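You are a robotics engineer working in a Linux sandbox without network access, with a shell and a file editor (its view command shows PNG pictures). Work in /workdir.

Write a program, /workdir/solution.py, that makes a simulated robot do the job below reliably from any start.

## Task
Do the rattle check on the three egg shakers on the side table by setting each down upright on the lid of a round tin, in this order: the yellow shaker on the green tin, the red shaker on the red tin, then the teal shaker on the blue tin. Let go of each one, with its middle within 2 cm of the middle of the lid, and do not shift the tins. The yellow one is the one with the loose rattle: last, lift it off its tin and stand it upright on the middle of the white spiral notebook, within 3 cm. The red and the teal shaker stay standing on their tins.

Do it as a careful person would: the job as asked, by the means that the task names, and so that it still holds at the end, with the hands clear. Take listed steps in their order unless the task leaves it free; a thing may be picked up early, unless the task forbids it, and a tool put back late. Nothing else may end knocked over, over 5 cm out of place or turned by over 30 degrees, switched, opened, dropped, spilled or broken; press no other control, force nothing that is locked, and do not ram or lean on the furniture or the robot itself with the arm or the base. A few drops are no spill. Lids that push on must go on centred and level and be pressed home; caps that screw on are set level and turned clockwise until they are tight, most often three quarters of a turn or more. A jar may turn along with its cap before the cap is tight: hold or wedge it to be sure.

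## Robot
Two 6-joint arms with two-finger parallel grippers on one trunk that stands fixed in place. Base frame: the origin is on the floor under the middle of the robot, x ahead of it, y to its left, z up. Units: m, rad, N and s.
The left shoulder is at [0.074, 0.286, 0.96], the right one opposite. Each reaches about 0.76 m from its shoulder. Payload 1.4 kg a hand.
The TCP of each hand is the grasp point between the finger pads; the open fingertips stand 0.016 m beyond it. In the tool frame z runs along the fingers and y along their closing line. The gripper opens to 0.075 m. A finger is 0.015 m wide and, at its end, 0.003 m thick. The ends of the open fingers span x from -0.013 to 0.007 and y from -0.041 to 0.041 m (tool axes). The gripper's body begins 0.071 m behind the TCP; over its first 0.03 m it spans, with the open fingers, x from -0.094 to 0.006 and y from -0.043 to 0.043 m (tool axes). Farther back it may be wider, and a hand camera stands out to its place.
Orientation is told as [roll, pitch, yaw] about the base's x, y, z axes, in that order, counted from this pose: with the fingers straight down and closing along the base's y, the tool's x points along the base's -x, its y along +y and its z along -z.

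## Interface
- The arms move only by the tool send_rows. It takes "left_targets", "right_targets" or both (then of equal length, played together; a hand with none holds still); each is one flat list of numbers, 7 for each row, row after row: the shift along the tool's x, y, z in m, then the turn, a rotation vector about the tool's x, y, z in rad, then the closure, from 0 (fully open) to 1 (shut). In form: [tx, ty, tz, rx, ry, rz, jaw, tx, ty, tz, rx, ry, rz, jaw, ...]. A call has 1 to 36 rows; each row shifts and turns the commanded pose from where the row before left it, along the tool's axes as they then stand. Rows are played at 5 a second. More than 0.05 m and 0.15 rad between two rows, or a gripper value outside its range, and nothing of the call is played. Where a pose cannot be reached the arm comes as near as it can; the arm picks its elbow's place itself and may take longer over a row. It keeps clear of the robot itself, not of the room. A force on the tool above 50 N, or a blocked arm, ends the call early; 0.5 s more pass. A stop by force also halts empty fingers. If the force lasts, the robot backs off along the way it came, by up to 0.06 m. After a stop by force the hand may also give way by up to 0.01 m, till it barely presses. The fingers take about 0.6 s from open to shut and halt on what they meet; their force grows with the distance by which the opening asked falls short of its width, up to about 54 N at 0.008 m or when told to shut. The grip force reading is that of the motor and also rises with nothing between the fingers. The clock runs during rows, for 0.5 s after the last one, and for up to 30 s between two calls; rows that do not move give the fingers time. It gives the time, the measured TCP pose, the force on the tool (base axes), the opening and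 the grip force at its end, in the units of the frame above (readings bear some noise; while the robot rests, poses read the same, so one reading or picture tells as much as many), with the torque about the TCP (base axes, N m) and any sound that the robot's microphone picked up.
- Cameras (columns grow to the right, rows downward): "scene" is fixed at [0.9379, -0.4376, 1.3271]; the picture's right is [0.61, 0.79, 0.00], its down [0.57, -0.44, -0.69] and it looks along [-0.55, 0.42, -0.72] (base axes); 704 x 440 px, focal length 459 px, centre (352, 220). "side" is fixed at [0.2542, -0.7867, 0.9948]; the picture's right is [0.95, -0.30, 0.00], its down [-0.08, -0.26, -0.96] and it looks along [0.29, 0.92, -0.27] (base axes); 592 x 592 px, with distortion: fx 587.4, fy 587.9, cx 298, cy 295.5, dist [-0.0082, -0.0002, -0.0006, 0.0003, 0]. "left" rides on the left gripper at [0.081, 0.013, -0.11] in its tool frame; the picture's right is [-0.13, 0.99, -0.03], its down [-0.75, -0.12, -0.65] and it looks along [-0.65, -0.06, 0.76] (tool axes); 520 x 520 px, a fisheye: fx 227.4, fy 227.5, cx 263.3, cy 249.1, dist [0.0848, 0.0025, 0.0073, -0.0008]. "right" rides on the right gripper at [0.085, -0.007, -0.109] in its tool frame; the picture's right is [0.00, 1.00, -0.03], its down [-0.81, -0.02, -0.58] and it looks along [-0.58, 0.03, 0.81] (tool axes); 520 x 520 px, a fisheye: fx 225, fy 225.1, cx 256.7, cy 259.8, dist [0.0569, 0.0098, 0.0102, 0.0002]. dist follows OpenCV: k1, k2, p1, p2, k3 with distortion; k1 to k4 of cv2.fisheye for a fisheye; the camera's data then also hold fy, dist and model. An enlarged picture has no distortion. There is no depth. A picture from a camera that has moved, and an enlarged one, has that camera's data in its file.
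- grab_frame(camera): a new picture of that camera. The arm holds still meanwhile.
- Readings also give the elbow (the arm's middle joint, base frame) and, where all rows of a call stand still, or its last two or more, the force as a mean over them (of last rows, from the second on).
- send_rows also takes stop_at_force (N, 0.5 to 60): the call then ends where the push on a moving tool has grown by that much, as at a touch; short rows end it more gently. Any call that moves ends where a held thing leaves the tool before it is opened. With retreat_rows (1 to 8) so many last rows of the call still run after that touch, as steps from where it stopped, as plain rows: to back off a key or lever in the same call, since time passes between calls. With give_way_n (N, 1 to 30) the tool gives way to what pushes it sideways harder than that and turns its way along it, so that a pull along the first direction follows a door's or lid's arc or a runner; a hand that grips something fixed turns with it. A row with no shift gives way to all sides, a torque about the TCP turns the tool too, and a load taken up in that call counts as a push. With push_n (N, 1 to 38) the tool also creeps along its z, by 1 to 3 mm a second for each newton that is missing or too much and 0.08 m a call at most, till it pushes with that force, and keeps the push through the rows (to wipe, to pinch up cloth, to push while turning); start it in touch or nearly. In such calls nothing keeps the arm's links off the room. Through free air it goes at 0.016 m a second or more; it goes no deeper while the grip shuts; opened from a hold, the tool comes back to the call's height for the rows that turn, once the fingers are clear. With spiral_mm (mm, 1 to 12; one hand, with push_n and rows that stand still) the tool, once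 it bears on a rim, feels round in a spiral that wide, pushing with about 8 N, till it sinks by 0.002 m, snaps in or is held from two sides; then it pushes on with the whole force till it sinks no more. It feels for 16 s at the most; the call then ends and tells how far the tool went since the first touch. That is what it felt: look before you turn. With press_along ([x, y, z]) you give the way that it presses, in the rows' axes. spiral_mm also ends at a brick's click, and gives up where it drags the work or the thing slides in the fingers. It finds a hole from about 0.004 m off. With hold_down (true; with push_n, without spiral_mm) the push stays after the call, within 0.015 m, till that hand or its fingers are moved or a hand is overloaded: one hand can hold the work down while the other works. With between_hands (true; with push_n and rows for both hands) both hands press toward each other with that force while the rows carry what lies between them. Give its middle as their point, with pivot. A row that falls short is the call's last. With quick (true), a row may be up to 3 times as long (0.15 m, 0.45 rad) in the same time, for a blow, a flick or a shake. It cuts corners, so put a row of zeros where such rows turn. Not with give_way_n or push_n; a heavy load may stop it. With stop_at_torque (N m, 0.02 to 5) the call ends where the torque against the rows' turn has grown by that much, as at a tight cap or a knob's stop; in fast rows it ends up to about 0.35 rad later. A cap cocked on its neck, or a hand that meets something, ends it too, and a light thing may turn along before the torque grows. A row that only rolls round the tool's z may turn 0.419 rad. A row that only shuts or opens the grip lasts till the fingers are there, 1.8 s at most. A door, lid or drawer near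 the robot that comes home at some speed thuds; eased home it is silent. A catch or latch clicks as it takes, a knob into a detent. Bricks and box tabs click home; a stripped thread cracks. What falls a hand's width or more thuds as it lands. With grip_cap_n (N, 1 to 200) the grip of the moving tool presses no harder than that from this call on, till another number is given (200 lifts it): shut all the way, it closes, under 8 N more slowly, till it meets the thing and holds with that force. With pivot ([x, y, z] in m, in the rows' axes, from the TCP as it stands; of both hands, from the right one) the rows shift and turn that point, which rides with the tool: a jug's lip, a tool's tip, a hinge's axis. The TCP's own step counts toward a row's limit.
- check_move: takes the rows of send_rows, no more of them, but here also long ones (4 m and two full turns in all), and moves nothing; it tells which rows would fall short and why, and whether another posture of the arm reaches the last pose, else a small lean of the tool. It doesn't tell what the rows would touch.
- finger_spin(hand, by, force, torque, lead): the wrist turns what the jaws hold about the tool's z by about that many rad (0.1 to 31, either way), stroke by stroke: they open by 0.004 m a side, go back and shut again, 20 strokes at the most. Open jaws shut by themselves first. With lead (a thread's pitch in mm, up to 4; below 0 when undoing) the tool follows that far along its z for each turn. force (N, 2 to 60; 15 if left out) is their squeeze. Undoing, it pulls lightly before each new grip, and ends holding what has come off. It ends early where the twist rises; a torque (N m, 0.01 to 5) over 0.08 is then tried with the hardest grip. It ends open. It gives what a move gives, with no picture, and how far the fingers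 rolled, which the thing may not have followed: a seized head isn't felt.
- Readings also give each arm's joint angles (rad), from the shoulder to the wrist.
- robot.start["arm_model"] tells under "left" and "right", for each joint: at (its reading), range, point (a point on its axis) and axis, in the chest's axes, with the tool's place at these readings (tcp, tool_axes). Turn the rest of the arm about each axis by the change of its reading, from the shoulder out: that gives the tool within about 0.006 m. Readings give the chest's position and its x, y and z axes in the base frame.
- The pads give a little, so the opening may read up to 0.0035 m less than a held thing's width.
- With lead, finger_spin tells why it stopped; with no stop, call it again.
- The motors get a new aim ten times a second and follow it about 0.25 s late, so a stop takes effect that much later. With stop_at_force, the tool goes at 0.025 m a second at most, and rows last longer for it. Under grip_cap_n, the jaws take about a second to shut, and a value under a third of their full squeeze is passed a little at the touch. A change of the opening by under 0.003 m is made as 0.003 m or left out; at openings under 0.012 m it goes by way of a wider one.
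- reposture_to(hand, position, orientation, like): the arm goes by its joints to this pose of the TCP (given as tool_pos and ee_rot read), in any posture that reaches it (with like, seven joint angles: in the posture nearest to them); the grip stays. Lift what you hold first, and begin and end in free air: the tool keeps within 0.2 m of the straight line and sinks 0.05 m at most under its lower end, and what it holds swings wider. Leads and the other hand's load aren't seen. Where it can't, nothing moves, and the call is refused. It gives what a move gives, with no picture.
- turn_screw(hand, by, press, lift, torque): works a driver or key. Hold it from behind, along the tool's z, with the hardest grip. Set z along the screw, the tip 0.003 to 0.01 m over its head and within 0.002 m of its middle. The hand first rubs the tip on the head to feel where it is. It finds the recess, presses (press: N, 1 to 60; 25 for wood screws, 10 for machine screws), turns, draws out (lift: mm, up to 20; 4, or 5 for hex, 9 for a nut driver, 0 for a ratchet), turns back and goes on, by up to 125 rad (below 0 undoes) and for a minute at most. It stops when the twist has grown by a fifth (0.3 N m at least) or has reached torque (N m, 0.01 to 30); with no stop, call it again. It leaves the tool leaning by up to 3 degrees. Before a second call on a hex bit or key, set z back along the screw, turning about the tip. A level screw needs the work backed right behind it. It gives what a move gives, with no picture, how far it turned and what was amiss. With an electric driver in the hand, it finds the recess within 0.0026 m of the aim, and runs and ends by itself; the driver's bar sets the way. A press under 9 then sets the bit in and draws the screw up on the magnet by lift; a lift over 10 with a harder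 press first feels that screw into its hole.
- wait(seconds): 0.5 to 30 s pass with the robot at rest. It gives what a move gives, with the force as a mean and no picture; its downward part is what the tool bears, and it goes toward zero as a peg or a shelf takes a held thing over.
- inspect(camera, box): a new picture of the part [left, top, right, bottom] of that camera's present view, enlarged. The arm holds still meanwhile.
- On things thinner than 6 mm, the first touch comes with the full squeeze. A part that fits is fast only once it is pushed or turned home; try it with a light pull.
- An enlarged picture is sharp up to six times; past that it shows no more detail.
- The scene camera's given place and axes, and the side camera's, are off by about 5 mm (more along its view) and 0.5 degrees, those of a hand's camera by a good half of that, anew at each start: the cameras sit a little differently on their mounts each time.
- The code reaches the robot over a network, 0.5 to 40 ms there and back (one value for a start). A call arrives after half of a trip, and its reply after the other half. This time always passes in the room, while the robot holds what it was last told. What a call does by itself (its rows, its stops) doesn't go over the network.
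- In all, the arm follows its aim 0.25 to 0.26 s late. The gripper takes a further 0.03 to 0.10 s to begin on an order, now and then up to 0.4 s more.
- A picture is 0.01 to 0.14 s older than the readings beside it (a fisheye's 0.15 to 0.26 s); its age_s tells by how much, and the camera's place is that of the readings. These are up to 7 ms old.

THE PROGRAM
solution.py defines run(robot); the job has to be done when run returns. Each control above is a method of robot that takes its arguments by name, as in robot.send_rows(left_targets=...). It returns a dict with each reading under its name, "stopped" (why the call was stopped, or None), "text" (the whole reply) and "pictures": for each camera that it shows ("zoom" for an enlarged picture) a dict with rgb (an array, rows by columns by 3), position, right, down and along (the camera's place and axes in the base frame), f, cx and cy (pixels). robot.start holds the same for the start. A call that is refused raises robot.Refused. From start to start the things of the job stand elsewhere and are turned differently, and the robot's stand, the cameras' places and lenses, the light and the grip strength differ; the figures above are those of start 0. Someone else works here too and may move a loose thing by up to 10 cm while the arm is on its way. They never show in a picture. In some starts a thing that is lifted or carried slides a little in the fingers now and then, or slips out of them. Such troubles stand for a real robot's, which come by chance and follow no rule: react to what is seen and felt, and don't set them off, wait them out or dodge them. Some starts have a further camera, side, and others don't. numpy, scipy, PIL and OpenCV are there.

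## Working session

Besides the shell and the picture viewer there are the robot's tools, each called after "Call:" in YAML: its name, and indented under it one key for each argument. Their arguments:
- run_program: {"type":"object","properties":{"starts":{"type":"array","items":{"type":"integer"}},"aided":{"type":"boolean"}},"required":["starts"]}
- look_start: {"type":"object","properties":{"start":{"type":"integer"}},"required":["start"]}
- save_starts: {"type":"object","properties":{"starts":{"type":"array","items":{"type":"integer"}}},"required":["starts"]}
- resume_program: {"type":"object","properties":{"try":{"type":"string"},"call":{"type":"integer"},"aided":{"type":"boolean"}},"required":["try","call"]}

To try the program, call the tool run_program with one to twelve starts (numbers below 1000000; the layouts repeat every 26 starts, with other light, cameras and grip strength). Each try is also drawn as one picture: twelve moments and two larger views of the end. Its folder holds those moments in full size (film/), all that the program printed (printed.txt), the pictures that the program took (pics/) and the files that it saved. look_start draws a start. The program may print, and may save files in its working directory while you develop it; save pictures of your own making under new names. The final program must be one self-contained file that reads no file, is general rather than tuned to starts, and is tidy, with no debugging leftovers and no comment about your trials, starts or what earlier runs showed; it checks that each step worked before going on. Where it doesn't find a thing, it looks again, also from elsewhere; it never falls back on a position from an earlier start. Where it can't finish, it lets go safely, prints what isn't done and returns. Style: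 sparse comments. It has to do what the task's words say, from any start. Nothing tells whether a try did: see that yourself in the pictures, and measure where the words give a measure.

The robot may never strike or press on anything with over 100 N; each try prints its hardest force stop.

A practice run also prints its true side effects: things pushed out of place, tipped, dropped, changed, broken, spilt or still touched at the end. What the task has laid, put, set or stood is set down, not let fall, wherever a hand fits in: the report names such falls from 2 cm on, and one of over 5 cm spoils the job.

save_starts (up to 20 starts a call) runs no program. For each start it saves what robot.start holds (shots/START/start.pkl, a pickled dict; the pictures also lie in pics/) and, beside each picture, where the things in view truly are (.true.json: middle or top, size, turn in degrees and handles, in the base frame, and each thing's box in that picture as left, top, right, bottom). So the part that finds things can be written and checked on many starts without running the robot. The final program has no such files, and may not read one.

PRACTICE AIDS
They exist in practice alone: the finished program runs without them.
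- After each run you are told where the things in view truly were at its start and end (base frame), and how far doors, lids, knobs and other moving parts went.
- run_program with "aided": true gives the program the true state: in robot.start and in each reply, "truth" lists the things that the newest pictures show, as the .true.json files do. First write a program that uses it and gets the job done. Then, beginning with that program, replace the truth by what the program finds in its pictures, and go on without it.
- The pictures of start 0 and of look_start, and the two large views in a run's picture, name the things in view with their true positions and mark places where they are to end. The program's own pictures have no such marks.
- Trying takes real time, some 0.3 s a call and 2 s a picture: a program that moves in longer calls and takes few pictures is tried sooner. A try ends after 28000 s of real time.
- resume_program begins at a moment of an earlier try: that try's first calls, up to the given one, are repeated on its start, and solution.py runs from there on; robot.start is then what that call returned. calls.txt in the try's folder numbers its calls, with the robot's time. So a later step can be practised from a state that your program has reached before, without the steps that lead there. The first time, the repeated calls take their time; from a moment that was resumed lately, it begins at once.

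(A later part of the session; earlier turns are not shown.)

```bash
cd /workdir && cat src/d_hand.py
```

```text
OPENING = 0.075
GRIP_FORCE = 18
SHOULDER_LAG = 0.015
SPARE_REACH = 0.003
FEEL_STEP = 0.003
TIP_ROOM = 0.002
SOFTNESS = np.array([1, 1, 1, 2, 2, 2])
FINGER_BALLS = np.array([[0.003, 0.038, 0.012, 0.004], [-0.009, 0.038, 0.012, 0.004], [0.002, 0.041, -0.008, 0.005],
                         [-0.02, 0.041, -0.008, 0.005], [-0.002, 0.048, -0.035, 0.008], [-0.035, 0.046, -0.035, 0.008],
                         [-0.004, 0.058, -0.062, 0.01], [-0.05, 0.052, -0.058, 0.012]])
BODY_BALLS = np.array([[-0.008, y, -0.082, 0.015] for y in (-0.03, 0, 0.03)]
                      + [[-0.091, y, -0.056, 0.005] for y in (-0.042, 0.042)]
                      + [[-0.078, y, -0.087, 0.018] for y in (-0.028, 0.028)] + [[-0.044, 0, -0.12, 0.032]])


def between(start, goal, shares):
    shares = np.asarray(shares)[:, None]
    return start[0] + shares * (goal[0] - start[0]), start[1] @ turn(shares * rotvec(start[1].T @ goal[1]))


def fingertip_level(tcp, axes):
    corners = np.array([[x, y, 0.016] for x in (-0.008, 0.007) for y in (-EGG_RADIUS, EGG_RADIUS)])
    return tcp[..., 2] + (axes[..., 2, :] @ corners.T).min(-1)


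class Hand:
    """One arm: its motion, its camera and its shape."""

    def __init__(self, robot, world, side):
        self.robot, self.world, self.side = robot, world, side
        self.kinematics = Kinematics(robot.start, side)
        self.read = self.aim = tool_pose(robot.start, side)
        self.width, self.closure = robot.start[side + "_gripper_width"], 0.0
        picture = robot.start["pictures"].get(side) or self.picture()
        view, (tcp, axes) = View(picture), self.read
        self.given = axes.T @ (view.position - tcp), axes.T @ view.axes
        if self.width < OPENING - 0.002:
            self.grip(0.0)
            picture = self.picture()
        self.mount = seat_camera(View(picture), *self.given), self.given[1]
        self.first_view = self.view(picture)
        cube = self.given[0] - 0.014 * self.given[1][:, 2]
        corners = cube + 0.011 * (2 * np.mgrid[:2, :2, :2].reshape(3, -1).T - 1) @ self.given[1].T
        stick = np.linspace(cube, BODY_BALLS[-1, :3], 6)[1:4]
        self.shape = np.r_[FINGER_BALLS, FINGER_BALLS * [1, -1, 1, 1], BODY_BALLS, [np.append(cube, 0.013)],
                           np.c_[corners, [0.002] * 8], np.c_[stick, [0.008] * 3]]
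        self.radii = np.r_[self.shape[:, 3], 0.035, 0.038, 0.045, 0.04, 0.04, 0.055, 0.045]

    def jacobian(self, tcp, axes):
        return self.kinematics.solve(tcp.reshape(-1, 3), axes.reshape(-1, 3, 3))["jacobian"].reshape(*tcp.shape[:-1], 6, 6)

    @property
    def pose(self):
        return self.world.correct(self.side, self.read, self.jacobian(*self.read), self.world.state)

    def reading(self, pose):
        """What the arm reads when the tool truly is at pose."""
        return self.world.correct(self.side, pose, self.jacobian(*pose), -self.world.state)

    def picture(self):
        return self.robot.grab_frame(camera=self.side)["pictures"][self.side]

    def view(self, picture=None):
        view = View(picture or self.picture(), self.side)
        axes = view.axes @ self.given[1].T
        view.tool, view.mount = (view.position - axes @ self.given[0], axes), self.mount
        self.read, view.jacobian = view.tool, self.jacobian(*view.tool)
        return view

    def posture(self, tcp, axes):
        return self.kinematics.solve(*self.reading((tcp, axes)))

    def balls(self, tcp, axes):
        """Middles of the balls that cover the hand and the arm, for each pose."""
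        arm = self.posture(tcp, axes)
        knuckle, elbow = arm["knuckle"], arm["elbow"]
        wrist = tcp + axes @ self.kinematics.wrist
        links = [wrist, wrist + 0.068 * arm["outward"], knuckle, (2 * knuckle + elbow) / 3, (knuckle + 2 * elbow) / 3,
                 elbow, (elbow + self.kinematics.base) / 2]
        return np.concatenate([tcp[:, None] + self.shape[:, :3] @ axes.transpose(0, 2, 1), np.stack(links, 1)], 1)

    def balls_now(self):
        return self.balls(self.pose[0][None], self.pose[1][None])[0]

    @property
    def lag(self):
        return np.linalg.norm(self.read[0] - self.aim[0])

    def send(self, rows, **options):
        """Plays the rows; tells whether the arm came through. Where it did not, the robot has given up its aim."""
        for first in range(0, len(rows), 36):
            flat = [float(value) for row in rows[first:first + 36] for value in row]
            reply = self.robot.send_rows(**{self.side + "_targets": flat}, **options)
            self.read, self.width = tool_pose(reply, self.side), reply[self.side + "_gripper_width"]
            if reply["stopped"] or "as far as" in reply["text"]: note("   !! cut short", reply["stopped"], [l[-90:] for l in reply["text"].split("\n") if "row" in l], self.read[0] - self.aim[0])  #dbg
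            if reply["stopped"] or "out of reach" in reply["text"]:
                missed, self.aim = self.lag, self.read
                return not reply["stopped"] and missed < 0.02
        return True

    def still(self, count):
        return [[0] * 6 + [self.closure]] * count

    def glide(self, aims, speed):
        """Moves through poses that are given as the arm reads them, easing into and out of each leg."""
        rows = []
        for aim in aims:
            way, angle = np.linalg.norm(aim[0] - self.aim[0]), np.linalg.norm(rotvec(self.aim[1].T @ aim[1]))
            count = max(int(np.ceil(5 * max(way / speed, angle / 0.45))), 1)
            for tcp, axes in zip(*between(self.aim, aim, (1 - np.cos(np.linspace(0, np.pi, count + 1)[1:])) / 2)):
                rows.append([*(tcp - self.aim[0]) @ self.aim[1], *rotvec(self.aim[1].T @ axes), self.closure])
                self.aim = tcp, axes
        return self.send(rows + self.still(1))

    def relax(self):
        """Brings the aim back to the tool, so that it presses on nothing."""
        self.glide([self.read], 0.06)

    def follow(self, aims, speed):
        if self.glide(aims, speed) and self.lag < 0.03:
            return True
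        note("   !! lag", self.lag)  #dbg
        self.relax()
        return False

    def travel(self, poses, speed):
        """Moves through true poses. A rising shoulder is led by its friction, or the hand would dip first."""
        reads = [self.read] + [self.reading(pose) for pose in poses]
        shoulder = self.kinematics.solve(*map(np.array, zip(*reads)))["joints"][:, 1]
        legs = zip(reads, reads[1:], np.clip(np.diff(shoulder), -SHOULDER_LAG, 0))
        return self.follow([twisted(end, lead * self.jacobian(*end)[1]) for *ends, lead in legs for end in ends], speed)

    def nudge(self, shift, axes=None, speed=0.04):
        """Shifts the aim, and turns it by what the tool lacks of axes. This works off the joints' slack."""
        lack = np.zeros(3) if axes is None else 0.7 * rotvec(axes @ self.pose[1].T)
        tcp, axes = self.aim[0] + shift, turn(lack) @ self.aim[1]
        arm = self.kinematics.solve(tcp[None], axes[None])
        out = unit((arm["knuckle"][0] - self.kinematics.base) * [1, 1, 0])
        return self.follow([(tcp + 1.2 * min(arm["spare_reach"][0] - SPARE_REACH, 0) * out, axes)], speed)

    def sink(self, depth):
        """Lowers the aim the way the soft joints yield to a push from below, so that a touch drags nothing."""
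        jacobian = self.jacobian(*self.read)
        twist = (SOFTNESS * jacobian[:, 2]) @ jacobian
        return self.glide([twisted(self.aim, -depth / twist[2] * twist)], 0.04)

    def touch_down(self, gap):
        """Sinks by about gap, till the arm trails as what is held bears on something. Tells whether it does."""
        behind, height = 0.0, self.read[0][2]
        while gap > -0.012 and behind < np.clip(FEEL_STEP + 2.5 * gap, FEEL_STEP, 0.022) and self.sink(FEEL_STEP):
            sunk, height = height - self.read[0][2], self.read[0][2]
            note("   sink gap %.1f sunk %.1f" % (gap * 1000, sunk * 1000), self.read[0], ((self.read[0] - self.aim[0]) * 1000).round(1))  #dbg
            gap, behind = gap - sunk, max(behind + FEEL_STEP - sunk, 0)
        self.relax()
        return gap > -0.012

    def free_fingertips(self, level):
        """Rises till the fingers can open without dragging what lies under them."""
        for _ in range(6):
            if fingertip_level(*self.pose) < level + TIP_ROOM:
                note("   !! free tips", fingertip_level(*self.pose) - level)  #dbg
                self.sink(-FEEL_STEP)

    def grip(self, closure):
        self.closure = closure
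        self.send(self.still(4), grip_cap_n=GRIP_FORCE)
```

```bash
cd /workdir && cat src/f_job.py
```

```text
STEPS = [("yellow shaker", "green tin"), ("red shaker", "red tin"), ("teal shaker", "blue tin"), ("yellow shaker", BOOK)]


class Setback(Exception):
    """A step went otherwise than planned."""


class Job:
    def __init__(self, robot):
        self.robot, self.world = robot, World()
        self.hands = [Hand(robot, self.world, side) for side in SIDES]
        pictures = robot.start["pictures"]
        self.fixed = [View(pictures[name], name) for name in FIXED_CAMERAS if name in pictures]
        self.planner = Planner(self.world, self.hands)
        self.hand = self.grip = None
        self.open_steps = list(STEPS)

    def fixed_view(self, whole, names):
        """A new picture from a fixed camera, enlarged round the named things if there are any."""
        if names:
            eye, axes = self.world.camera(whole)
            around = np.concatenate([self.world.place(name) + ring_points([(0.12, 0)], UP, 8) for name in names])
            pixels = np.clip(whole.pixels((around - eye) @ axes), 0, whole.size)
            if np.ptp(pixels, axis=0).min() > 30:
                box = [int(value) for value in (*pixels.min(0), *pixels.max(0))]
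                return View(self.robot.inspect(camera=whole.source, box=box)["pictures"]["zoom"], whole.source)
        return View(self.robot.grab_frame(camera=whole.source)["pictures"][whole.source], whole.source)

    def take_in(self, views, doubted=()):
        self.world.observe(views, doubted)
        for view in views:
            self.world.observe_book(view)
        report(self, "all")  #dbg

    def look_round(self, names, doubted=()):
        views = [self.fixed_view(whole, names) for whole in self.fixed]
        views += [hand.view() for hand in self.hands if self.hand in (hand, None)]
        self.take_in(views, doubted)
        return views

    def look(self):
        view = self.hand.view()
        self.world.observe([view])
        if self.world.held:
            self.check_grip(view)
        report(self, "look")  #dbg

    def map_table(self, views):
        for view in views:
            if any(sight.view is view for sight in self.world.seen.values()) or (view is views[0] and self.world.seen):
                self.world.observe_wood(view)
        self.planner.bound_room()

    def survey(self):
        world, views = self.world, self.fixed + [hand.first_view for hand in self.hands]
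        self.take_in(views)
        for attempt in range(8):
            self.map_table(views)
            missing = set(EGGS + TINS + [BOOK]) - world.known
            if not missing:
                return
            places = [world.place(name) for name in sorted(world.known)]
            if places:
                middle = np.mean(places, 0)
                self.peer_at(middle if attempt < 2 else (middle + 2 * places[attempt % len(places)]) / 3, attempt, 0.2)
            else:
                eye, axes = world.camera(self.fixed[0])
                self.peer_at(eye + axes[:, 2] * (world.table - eye[2]) / axes[2, 2], attempt, 0.3)
            views = self.look_round([], missing if attempt else ())
        raise Setback("not found: " + ", ".join(sorted(missing)))

    def peer_at(self, spot, attempt, height):
        """Brings a hand's camera over spot, from another side at each attempt."""
        options = []
        for hand in self.hands:
            out = unit((spot - hand.kinematics.base) * [1, 1, 0])
            shift = (0, 0.08, -0.08)[attempt % 3] * np.cross(UP, out)
            back, tilt = np.mgrid[0:0.25:0.04, 0.1:0.8:0.15].reshape(2, -1)
            tcp = np.append(spot[:2], self.world.table + height) + shift - np.outer(back, out)
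            axes = attitude(np.arctan2(out[1], out[0]), tilt)
            cost = self.planner.costs(hand, tcp, axes) + 10 * np.abs(back - 0.04) + (tilt - 0.4) ** 2
            cost += (hand is self.hand) * (2 if attempt % 3 == 2 else -1)
            best = np.argmin(cost)
            options.append((cost[best], hand, (tcp[best], axes[best])))
        cost, hand, pose = min(options, key=lambda option: option[0])
        if cost < HOPELESS:
            with suppress(Setback):
                self.use(hand, [pose])
                self.go(pose)

    def use(self, hand, poses):
        idle = self.hands[1 - self.hands.index(hand)]
        parking = self.planner.parking(idle, hand, poses)
        if parking is not None:
            note("  park", idle.side, parking[0])  #dbg
            self.hand = idle
            self.go(parking)
        self.hand = hand

    def go(self, pose, speed=0.14):
        way = self.planner.route(self.hand, pose, [self.world.held], self.grip)
        if way is None:
            raise Setback("there is no free way for the arm")
        self.confirm(self.hand.travel(way, speed))

    def nudge(self, shift, axes=None):
        self.confirm(self.hand.nudge(shift, axes))

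    def confirm(self, came_through):
        if self.world.held and not self.holds():
            raise Setback(f"the {self.world.held} has left the fingers")
        if not came_through:
            self.planner.bumps += 1
            raise Setback("the arm was stopped")

    def find(self, egg):
        """Looks for a shaker till it is seen, and finds whether it stands or how it lies."""
        world = self.world
        for attempt in range(7):
            views = self.look_round(world.known if attempt % 2 == 0 else [], [egg])
            report(self, "found", egg)  #dbg
            if egg in world.seen:
                self.map_table(views[:1])
                return
            if attempt:
                world.lost.add(egg)
            self.peer_at(world.place(egg), attempt, 0.16)
        raise Setback(f"the {egg} is not to be seen")

    def take(self, egg, move):
        """Comes down over the shaker by sight, in short steps, and grips it."""
        world, hand, axes = self.world, self.hand, move.pick[1]
        planned, bearable = world.place(egg), self.planner.costs(hand, move.pick[0][None], axes[None], [egg])[0] + 12
        self.go((move.pick[0] + APPROACH * UP, axes))
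        fine_steps = 0
        for _ in range(24):
            self.look()
            axis = move.pick[1] @ move.grip.axis
            if egg not in world.seen or distance(world.place(egg), planned) > 0.02 or axis @ world.axis[egg] < 0.98:
                raise Setback(f"the {egg} is no longer as it was")
            axes = turn(np.cross(axis, world.axis[egg])) @ move.pick[1]
            goal = world.place(egg) - axes @ move.grip.middle
            if np.inf > self.planner.costs(hand, goal[None], axes[None], [egg])[0] > bearable:
                raise Setback(f"there is no room to take the {egg} so")
            lack = goal - hand.pose[0]
            height, aside = -lack[2], np.linalg.norm(lack[:2])
            note("   take lack", (lack @ axes * 1000).round(1), "deg", np.degrees(rotvec(axes @ hand.pose[1].T)).round(1))  #dbg
            if np.all(np.abs(lack @ axes) < np.array([0.003, 0.002, 0.0035]) * (1 + 0.1 * min(fine_steps, 6))):
                break
            fine_steps += height < 0.005
            if aside > 0.009 and height > 0.005:
                lack[2] = min(0, 0.06 - height)
            elif height > 0.014:
                lack[2] = -min(0.03, height - 0.009)
            self.nudge(lack * (1 if height > 0.005 else 0.7), axes if height > 0.014 else None)
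        else:
            raise Setback(f"the hand does not settle on the {egg}")
        hand.relax()
        tcp, axes = hand.pose
        self.grip = Grip((world.place(egg) - tcp) @ axes * [1, 0, 1], world.axis[egg] @ axes)
        world.held = egg
        hand.grip(1.0)
        self.look()

    def holds(self):
        return self.world.held and self.hand.width > 1.4 * EGG_RADIUS * self.world.egg_scale

    def check_grip(self, view):
        """Measures how the held shaker sits in the fingers."""
        egg, scale, (eye, axes) = self.world.held, self.world.egg_scale, self.hand.mount
        if not self.holds():
            raise Setback(f"the {egg} is not in the hand")
        across = unit(np.cross(self.grip.middle - eye, [0, 1, 0]))
        for slide in (0, 0.012, -0.012, 0.024, -0.024):
            outline = Outline(view, egg, (self.grip.middle + slide * across - eye) @ axes / scale, self.grip.axis @ axes)
            middle = eye + axes @ outline.place * scale
            note("   held", round(outline.support, 2), round(outline.match, 2), (middle * 1000).round(1), self.hand.width)  #dbg
            if outline.likely and abs(middle[1]) < 0.008:
                swivels = turn(np.outer(np.radians([0, *range(-45, 46, 5)]), [0, 1, 0])) @ self.grip.axis
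                fits = outline.axis_fits(swivels[:None if outline.support < 0.65 else 1] @ axes)
                self.grip = Grip(middle, swivels[np.argmax(fits) if max(fits) > fits[0] + 0.15 else 0])
                return

    def underside(self, goal):
        """The held shaker's lowest level, under the point over which its middle will come to rest."""
        tcp, axes = self.hand.pose
        middle, axis, scale = tcp + axes @ self.grip.middle, axes @ self.grip.axis, self.world.egg_scale
        foot = middle - axis * scale * EGG_HEIGHT / 2 * (goal.axis[2] > 0.9)
        return np.append(foot[:2], middle[2] - scale * egg_rise(axis))

    def carry(self, egg, goal):
        """Brings the held shaker over its place, following the place if that is moved."""
        for _ in range(5):
            spot, grips = self.planner.spot(goal), Grip(self.grip.middle[None], self.grip.axis[None])
            stand = self.planner.place(self.hand, grips, egg, goal, np.zeros(1))
            if stand is None:
                raise Setback(f"the {goal.support} is out of reach with this grip")
            self.go((stand.pose[0] + UP * self.planner.hover(self.hand, stand.pose, egg), stand.pose[1]), 0.09)
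            self.look()
            if goal.spot is None and goal.support not in self.world.seen:
                self.look_round([goal.support, *TINS])
            if distance(self.planner.spot(goal), spot) < 0.012:
                return stand
        raise Setback(f"the {goal.support} keeps moving")

    def lower(self, goal, stand):
        """Lowers the shaker by sight, then by feel. Tells whether it bears on the surface where it should."""
        hand, planned = self.hand, self.planner.spot(goal)
        for step in range(12):
            lack = self.planner.spot(goal) + stand.offset - self.underside(goal)
            arm = hand.posture(hand.pose[0][None] + lack, stand.pose[1][None])
            if distance(self.planner.spot(goal), planned) > 0.012 or arm["spare_reach"][0] < -0.001:
                note("   !! replan", arm["spare_reach"])  #dbg
                return False
            gap, aside = -lack[2], np.linalg.norm(lack[:2])
            note("   lower lack", (lack * 1000).round(1), "deg", np.degrees(rotvec(stand.pose[1] @ hand.pose[1].T)).round(1))  #dbg
            if gap < 0.018 and aside < 0.004 + 0.0007 * step:
                break
            self.nudge(np.append(0.7 * lack[:2], max(0.012 - gap, -0.03)), stand.pose[1] if gap > 0.018 else None)
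            self.look()
        else:
            raise Setback(f"the hand does not settle over the {goal.support}")
        for _ in range(3):
            if lack[2] < -0.005:
                self.nudge(np.append(0.7 * lack[:2], lack[2] + 0.003))
                lack = self.planner.spot(goal) + stand.offset - self.underside(goal)
        bears = hand.touch_down(-lack[2])
        self.look()
        lack = self.planner.spot(goal) - self.underside(goal)
        note("   down", (lack * 1000).round(1), "offset", (stand.offset * 1000).round(1))  #dbg
        return bears and abs(lack[2]) < 0.006 and np.linalg.norm(lack[:2]) < max(0.017, np.linalg.norm(stand.offset) + 0.003)

    def let_go(self, support):
        tcp, axes = self.hand.pose
        self.world.put(self.world.held, tcp + axes @ self.grip.middle, axes @ self.grip.axis, support)
        self.grip = None
        self.hand.grip(0.0)

    def withdraw(self, height=0.15):
        tcp, axes = self.hand.pose
        rise = self.world.table + height - tcp[2]
        if rise > 0.02:
            self.hand.travel([(tcp + rise * UP, axes)], 0.06)

    def set_down(self, egg, goal):
        if not any(self.lower(goal, self.carry(egg, goal)) for _ in range(4)):
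            raise Setback(f"the {egg} does not come to rest on the {goal.support}")
        note("   tips", round((fingertip_level(*self.hand.pose) - self.world.level(goal.support)) * 1000, 1))  #dbg
        self.hand.free_fingertips(self.world.level(goal.support))
        self.let_go(goal.support)
        self.look()
        self.withdraw()

    def transfer(self, egg, move):
        """Makes one move. Tells whether the shaker is surely upright where it was let go."""
        stood = self.world.upright(egg)
        self.use(move.hand, [move.pick, move.place])
        try:
            self.take(egg, move)
        except Setback:
            self.planner.failed_picks.append(move.pick)
            raise
        self.set_down(egg, move.goal)
        self.look()
        return stood and egg in self.world.seen and distance(self.world.place(egg), self.planner.spot(move.goal)) < 0.011

    def recover(self):
        """Leaves the hand empty, open and above the things."""
        egg = self.world.held
        if self.holds():
            self.look()
            axis = self.hand.pose[1] @ self.grip.axis
            axis = UP if axis[2] > 0.7 else directions(LYING, np.degrees(np.arctan2(axis[1], axis[0])))[0]
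            origin = Goal(self.world.rests_on[egg], self.world.place(egg)[:2], self.world.axis[egg])
            for goal in [origin] + [Goal(TABLE, spot, axis) for spot in self.planner.free_spots(egg)]:
                with suppress(Setback):
                    if self.holds():
                        self.set_down(egg, goal)
        if self.holds():
            self.hand.touch_down(self.hand.pose[0][2] - self.world.table - EGG_RADIUS)
        if self.world.held:
            self.let_go(TABLE)
        if self.hand:
            self.withdraw()

    def stands(self, egg, support, margin=0.0005):
        world = self.world
        off = distance(world.place(egg), world.place(support))
        return world.upright(egg) and world.rests_on[egg] == support and off + margin < (0.025 if support == BOOK else 0.02)

    def accomplish(self, egg, support):
        self.planner.bumps, margin = 0, 0.003
        trouble = f"the {egg} does not stay on the {support}"
        sure = self.world.upright(egg) and not self.stands(egg, support)
        for _ in range(14):
            if not sure:
                self.find(egg)
            move = None if self.stands(egg, support, margin) else self.planner.plan(egg, Goal(support, None, UP))
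            if self.stands(egg, support):
                if move is None:
                    return
                margin = 0.0005
            if move is None:
                raise Setback(f"there is no safe way to bring the {egg} to the {support}")
            note("PLAN", egg, move.goal.support, move.goal.spot, move.goal.axis.round(1), move.hand.side, "tilt %.0f" % (np.degrees(np.arccos(-move.pick[1][2, 2]))), "place tilt %.0f" % np.degrees(np.arccos(-move.place[1][2, 2])), (move.grip.middle * 1000).round(1))  #dbg
            try:
                sure = self.transfer(egg, move)
            except Setback as setback:
                sure, trouble = False, str(setback)
                note("SETBACK", setback)  #dbg
                self.recover()
        raise Setback(trouble)

    def work(self):
        self.survey()
        for _ in range(3):
            while self.open_steps:
                self.accomplish(*self.open_steps[0])
                note("DONE", self.open_steps[0])  #dbg
                del self.open_steps[0]
            self.withdraw(0.22)
            self.look_round(self.world.known)
            doubtful = [step for step in STEPS[1:] if step[0] not in self.world.seen or not self.stands(*step)]
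            for egg, _ in doubtful:
                self.find(egg)
            self.open_steps = [step for step in doubtful if not self.stands(*step)]
            if not self.open_steps:
                return
        raise Setback("the shakers do not stay in their places")


def run(robot):
    robot = Recorder(robot)  #dbg
    job = Job(robot)
    try:
        job.work()
    except (Setback, robot.Refused) as trouble:
        with suppress(robot.Refused):
            job.recover()
        print("Stopped:", trouble)
        for egg, support in job.open_steps:
            print(f"Not done: the {egg} on the {support}")
    finally:  #dbg
        robot.close()  #dbg
```

```bash
cd /workdir && cat src/c_world.py
```

```text
def directions(tilts, headings):
    tilt, heading = np.radians(np.meshgrid(tilts, headings)).reshape(2, -1)
    return np.c_[np.sin(tilt) * np.cos(heading), np.sin(tilt) * np.sin(heading), np.cos(tilt)]


def egg_rise(axis):
    return egg_extent(-axis[2])


# A shaker rests on its foot or on one of the two widest bands of its side, unless it leans on something.
LYING = 99
RESTING_AXES = np.r_[[UP], directions([78, LYING], range(0, 360, 6))]
AXES = np.r_[RESTING_AXES, directions([42, 60, 118], range(0, 360, 12))]
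AXIS_FAVOUR = 0.05 * (np.arange(len(AXES)) < len(RESTING_AXES)) + 0.03 * (AXES[:, 2] == 1)


class World:
    """Kalman filter over the table's height, the things' sizes and places, and each camera's and arm's error."""

    GATE = 30.0
    ARM_DOUBT = np.array([0.002] * 3 + [0.015, 0.02, 0.025, 0.025, 0.025, 0.025])
    ARM_PLAY = np.array([0.0005] * 3 + [0.0015, 0.0015, 0.0015, 0.002, 0.002, 0.002])
    ARM_DRIFT = np.array([0.004] * 3 + [0.007, 0.006, 0.008, 0.012, 0.012, 0.012])

    def __init__(self):
        doubts = {TABLE: [0.15], "scale": [0.015, 0.015]}
        doubts.update({name: [0.2, 0.2, 0] for name in EGGS + TINS})
        doubts.update({name: [0.004, 0.004, 0.007, 0.006, 0.006, 0.006] for name in FIXED_CAMERAS})
        doubts.update({name: self.ARM_DOUBT for name in SIDES})
        ends = np.cumsum([len(doubt) for doubt in doubts.values()])
        self.part = {name: slice(end - len(doubts[name]), end) for name, end in zip(doubts, ends)}
        self.cov = np.diag(np.concatenate(list(doubts.values())) ** 2)
        self.cov[self.part["scale"], self.part["scale"]] += 0.07**2
        self.state = np.zeros(len(self.cov))
        self.state[:3] = 0.6, 0.99, 1
        self.rests_on = {name: TABLE for name in EGGS}
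        self.axis = {name: UP for name in EGGS + TINS}
        self.axis_fits = {name: [] for name in EGGS}
        self.known, self.seen, self.lost, self.held = set(), {}, set(), None
        self.book_sightings, self.book_xy, self.book_turn = [], None, None
        self.wood = np.zeros((0, 2))
        self.last_tool = {}

    table = property(lambda self: self.state[0])
    egg_scale = property(lambda self: self.state[1])
    tin_scale = property(lambda self: self.state[2])
    book_size = property(lambda self: BOOK_SIZE * self.state[2])

    def scale(self, name, state=None):
        return (self.state if state is None else state)[1 if name in EGGS else 2]

    def level(self, support, state=None):
        state = self.state if state is None else state
        return state[0] + state[2] * {TABLE: 0, BOOK: BOOK_SIZE[2]}.get(support, TIN_HEIGHT)

    def upright(self, name):
        return self.axis[name][2] > 0.99

    def place(self, name, state=None):
        """A shaker's middle, or the middle of a lid's or the notebook's top."""
        state = self.state if state is None else state
        if name == BOOK:
            return np.append(self.book_xy, self.level(BOOK, state))
        if name in TINS:
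            return state[self.part[name]] + UP * self.level(name, state)
        height = self.level(self.rests_on[name], state) + state[1] * egg_rise(self.axis[name])
        return state[self.part[name]] + UP * height

    def correct(self, side, pose, jacobian, state):
        """Moves tool poses by an arm's error: a shift, and a turn of each joint."""
        error = state[self.part[side]]
        return twisted((pose[0] + error[:3], pose[1]), error[3:] @ jacobian)

    def camera(self, view, state=None):
        state = self.state if state is None else state
        if view.tool is None:
            error = state[self.part[view.source]]
            return view.position + view.axes @ error[:3], view.axes @ turn(error[3:])
        tcp, axes = self.correct(view.source, view.tool, view.jacobian, state)
        return tcp + axes @ view.mount[0], axes @ view.mount[1]

    def located(self, outline):
        eye, axes = self.camera(outline.view)
        return eye + axes @ outline.place * self.scale(outline.name)

    def book_gap(self, xy):
        local = (xy[..., :2] - self.book_xy) @ turn([0, 0, self.book_turn])[:2, :2]
        over = np.abs(local) - self.book_size[:2] / 2
        return np.linalg.norm(np.maximum(over, 0), axis=-1) + np.minimum(over.max(-1), 0)

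    def support_at(self, xy):
        for tin in self.known & set(TINS):
            if distance(xy, self.place(tin)) < (TIN_RADIUS + 0.004) * self.tin_scale:
                return tin
        return BOOK if BOOK in self.known and self.book_gap(xy) < 0 else TABLE

    def support_for(self, outline):
        """What a shaker seen so rests on: the surface that agrees best with its apparent size."""
        eye, spot = self.camera(outline.view)[0], self.located(outline)
        stretches = np.linspace(0.92, 1.08, 33)
        spots = eye + np.outer(stretches, spot - eye)
        supports = [self.support_at(s) for s in spots]
        off = spots[:, 2] - self.egg_scale * egg_rise(self.axis[outline.name]) - [self.level(s) for s in supports]
        return supports[np.argmin((off / 0.004) ** 2 + ((stretches - 1) / 0.025) ** 2)]

    def misfit(self, outlines, state):
        cameras = {view: self.camera(view, state) for view in {o.view for o in outlines}}
        errors = []
        for o in outlines:
            eye, axes = cameras[o.view]
            u, v, depth = o.frame @ ((self.place(o.name, state) - eye) @ axes) / self.scale(o.name, state)
            zoom = o.far / max(depth, 0.02)
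            errors += [u * zoom, v * zoom, (zoom - 1) * o.radius]
        return np.array(errors)

    def weigh(self, outlines, freed):
        """The filter's update with the freed things' places forgotten, and how badly each outline fits the rest."""
        prior, cov = self.state.copy(), self.cov.copy()
        for name in freed:
            part = self.part[name]
            nearest = min((o for o in outlines if o.name == name), key=lambda o: o.far)
            prior[part] = self.located(nearest) * [1, 1, 0]
            cov[part] = cov[:, part] = 0
            cov[part, part] = np.diag([0.2, 0.2, 0 if self.upright(name) else 0.01]) ** 2
        noise = block_diag(*[o.spread * (1 if o.clear or o.close_up else 4) for o in outlines])
        used = {TABLE, "scale"} | {o.name for o in outlines} | {o.view.source for o in outlines}
        state, steps = prior, 1e-6 * np.eye(len(prior))
        for _ in range(8):
            error = self.misfit(outlines, state)
            slope = np.zeros((len(error), len(state)))
            for i in np.r_[tuple(self.part[name] for name in used)]:
                slope[:, i] = (self.misfit(outlines, state + steps[i]) - error) / 1e-6
            weight = np.linalg.inv(slope @ cov @ slope.T + noise)
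            pull = weight @ (error + slope @ (prior - state))
            state, before = prior - cov @ slope.T @ pull, state
            if np.abs(state - before).max() < 0.001:
                break
        blocks = [slice(i, i + 3) for i in range(0, len(error), 3)]
        badness = [pull[b] @ np.linalg.solve(weight[b, b], pull[b]) for b in blocks]
        cov = cov - cov @ slope.T @ weight @ slope @ cov
        return state, (cov + cov.T) / 2, badness

    def absorb(self, outlines):
        """Takes in the outlines that agree. A clear one that disagrees means that its thing has been moved."""
        outlines, freed, rested = list(outlines), set(), dict(self.rests_on)

        def free(outline):
            freed.add(outline.name)
            if outline.name in EGGS:
                self.rests_on[outline.name] = self.support_for(outline)

        for outline in sorted(outlines, key=lambda o: -o.far):
            if outline.name not in self.known:
                free(outline)
        while outlines:
            state, cov, badness = self.weigh(outlines, freed & {o.name for o in outlines})
            worst = outlines[int(np.argmax(badness))]
            if max(badness) < self.GATE:
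                self.state, self.cov = state, cov
                break
            note("   misfit", worst.view.source, worst.name, round(max(badness)), worst.clear, worst.name in freed)  #dbg
            if self.believes(worst) and worst.name not in freed:
                free(worst)
            else:
                outlines.remove(worst)
        names = {o.name for o in outlines}
        self.rests_on.update({name: rested[name] for name in EGGS if name not in names})
        self.known, self.lost = self.known | names, self.lost - names
        self.seen.update({o.name: o for o in sorted(outlines, key=lambda o: o.merit)})

    def believes(self, outline):
        return outline.clear or (outline.name in self.lost and outline.likely and outline.purity > 0.85)

    def on_table(self, outline):
        spot, eye = self.located(outline), self.camera(outline.view)[0]
        slack = 0.03 + 0.1 * np.linalg.norm(spot - eye) + 2 * np.sqrt(self.cov[0, 0])
        near = not self.known or min(distance(spot, self.place(name)) for name in self.known) < 0.5
        return near and abs(spot[2] - self.table - 0.03) < slack

    def sight(self, view, name, axis):
        """The thing's outline: where it is expected, or else wherever a clear one shows."""
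        eye, axes = self.camera(view)
        up, axis = UP @ axes, axis @ axes
        expected = None
        if name in self.known:
            seed = (self.place(name) - eye) @ axes / self.scale(name)
            if view.shows(seed) and np.linalg.norm(seed) > NEAREST:
                expected = Outline(view, name, seed, up, axis)
                if expected.clear or (expected.close_up and expected.likely):
                    return expected
        found = [Outline(view, name, seed, up, axis) for seed in blob_seeds(view, name)]
        found = [o for o in found if self.believes(o) and self.on_table(o)]
        if found:
            return max(found, key=lambda o: o.merit)
        return expected if expected and expected.likely else None

    def drift(self, view):
        tcp, axes = self.last_tool.get(view.source, view.tool)
        way = np.linalg.norm(view.tool[0] - tcp) + 0.2 * np.linalg.norm(rotvec(axes.T @ view.tool[1]))
        part = self.part[view.source]
        self.cov[part, part] += np.diag(self.ARM_PLAY**2 + way * self.ARM_DRIFT**2)
        self.last_tool[view.source] = view.tool

    def loosen(self, name, doubt):
        part = self.part[name]
        self.cov[part, part] += doubt**2 * np.eye(3)
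        if self.upright(name):
            height = part.stop - 1
            self.state[height] = self.cov[height] = self.cov[:, height] = 0

    def observe(self, views, doubted=()):
        """Takes in new views. The axis is found anew for the shakers that are doubted or do not stand."""
        for view in views:
            if view.tool is not None:
                self.drift(view)
        names = [name for name in TINS + EGGS if name != self.held]
        before = {egg: (self.place(egg), len(self.axis_fits[egg])) for egg in EGGS}
        for name in names:
            if name in EGGS and (name in doubted or not self.upright(name)):
                self.find_axis(views, name)
            self.loosen(name, 0.0004)
        self.seen = {}
        self.absorb(filter(None, (self.sight(view, name, self.axis[name]) for view in views for name in names)))
        for egg, (place, count) in before.items():
            if distance(place, self.place(egg)) > 0.01:
                del self.axis_fits[egg][:count]
        self.place_book()

    def find_axis(self, views, egg):
        fits, rough = self.axis_fits[egg], [self.axis[egg], *directions([90], range(0, 180, 45)), UP]
        for view in views:
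            outlines = list(filter(None, (self.sight(view, egg, axis) for axis in rough)))
            if outlines:
                fits.append(max(outlines, key=lambda o: o.merit).axis_fits(AXES @ self.camera(view)[1]))
        if fits:
            best = np.argmax(np.mean(fits, 0) + AXIS_FAVOUR)
            self.axis[egg], change = AXES[best], np.linalg.norm(AXES[best] - self.axis[egg])
            self.loosen(egg, 0.005 * change)
            note("   axis", egg, len(fits), "tilt", round(np.degrees(np.arccos(AXES[best, 2]))), "heading", round(np.degrees(np.arctan2(AXES[best, 1], AXES[best, 0]))), "fit %.2f flipped %.2f upright %.2f" % (np.mean(fits, 0)[best], np.mean(fits, 0)[AXES @ AXES[best] < -0.8].max(initial=0), np.mean(fits, 0)[0]))  #dbg

    def put(self, egg, middle, axis, support):
        """Notes where a shaker was let go."""
        part = self.part[egg]
        self.held, self.rests_on[egg], self.axis[egg] = None, support, UP if axis[2] > 0.9 else axis
        self.state[part], self.axis_fits[egg] = middle * [1, 1, 0], []
        self.cov[part] = self.cov[:, part] = 0
        self.loosen(egg, 0.008)

    def observe_book(self, view):
        eye, axes = self.camera(view)
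        others = self.known - {BOOK}
        if not others or eye[2] < self.table + 0.09:
            return
        if BOOK in self.known:
            middle, reach = self.place(BOOK), 0.15
        else:
            middle, reach = np.append(np.mean([self.place(n)[:2] for n in others], 0), self.level(BOOK)), 0.4
        score, xy, angle = fit_book(TopView(view, (eye, axes), middle, reach + 0.19, 0.002), self.book_size, reach)
        note("   book", view.source, round(score, 2), xy)  #dbg
        if score < 0.55:
            return
        ray = unit(np.append(xy, middle[2]) - eye)
        sighting = Sighting(((score - 0.5) * ray[2]) ** 2, view, ray @ axes, angle)
        if BOOK in self.known and distance(xy, self.book_xy) > 0.02:
            if score < 0.7 and sighting.trust < max(s.trust for s in self.book_sightings):
                return
            self.book_sightings = []
        self.book_sightings.append(sighting)
        self.known.add(BOOK)
        self.seen[BOOK] = sighting
        self.place_book()

    def place_book(self):
        """Places the notebook by its sightings, with what is now known of the cameras and the table."""
        if self.book_sightings:
            rays = [(eye, axes @ s.ray) for s in self.book_sightings for eye, axes in [self.camera(s.view)]]
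            spots = [eye + ray * (self.level(BOOK) - eye[2]) / ray[2] for eye, ray in rays]
            self.book_xy = np.average(spots, 0, [s.trust for s in self.book_sightings])[:2]
            self.book_turn = max(self.book_sightings, key=lambda s: s.trust).angle

    def observe_wood(self, view):
        """Adds the bare wood round the things to the map of the table's top."""
        places = np.array([self.place(name) for name in self.known - {BOOK}])
        top = TopView(view, self.camera(view), np.append(places.mean(0)[:2], self.table), 0.4, 0.005)
        near = distance(top.xy[:, :, None], places).min(2)
        wood = cv2.morphologyEx((top.wood() & (near < 0.16)).astype(np.uint8), cv2.MORPH_OPEN, np.ones((3, 3)))
        labels = cv2.connectedComponents(wood, connectivity=4)[1]
        sizes = np.bincount(labels[near < 0.07], minlength=2)
        cells = top.xy[labels == 1 + np.argmax(sizes[1:])]
        self.wood = np.unique(np.rint(np.r_[self.wood, cells] * 200), axis=0) / 200
```

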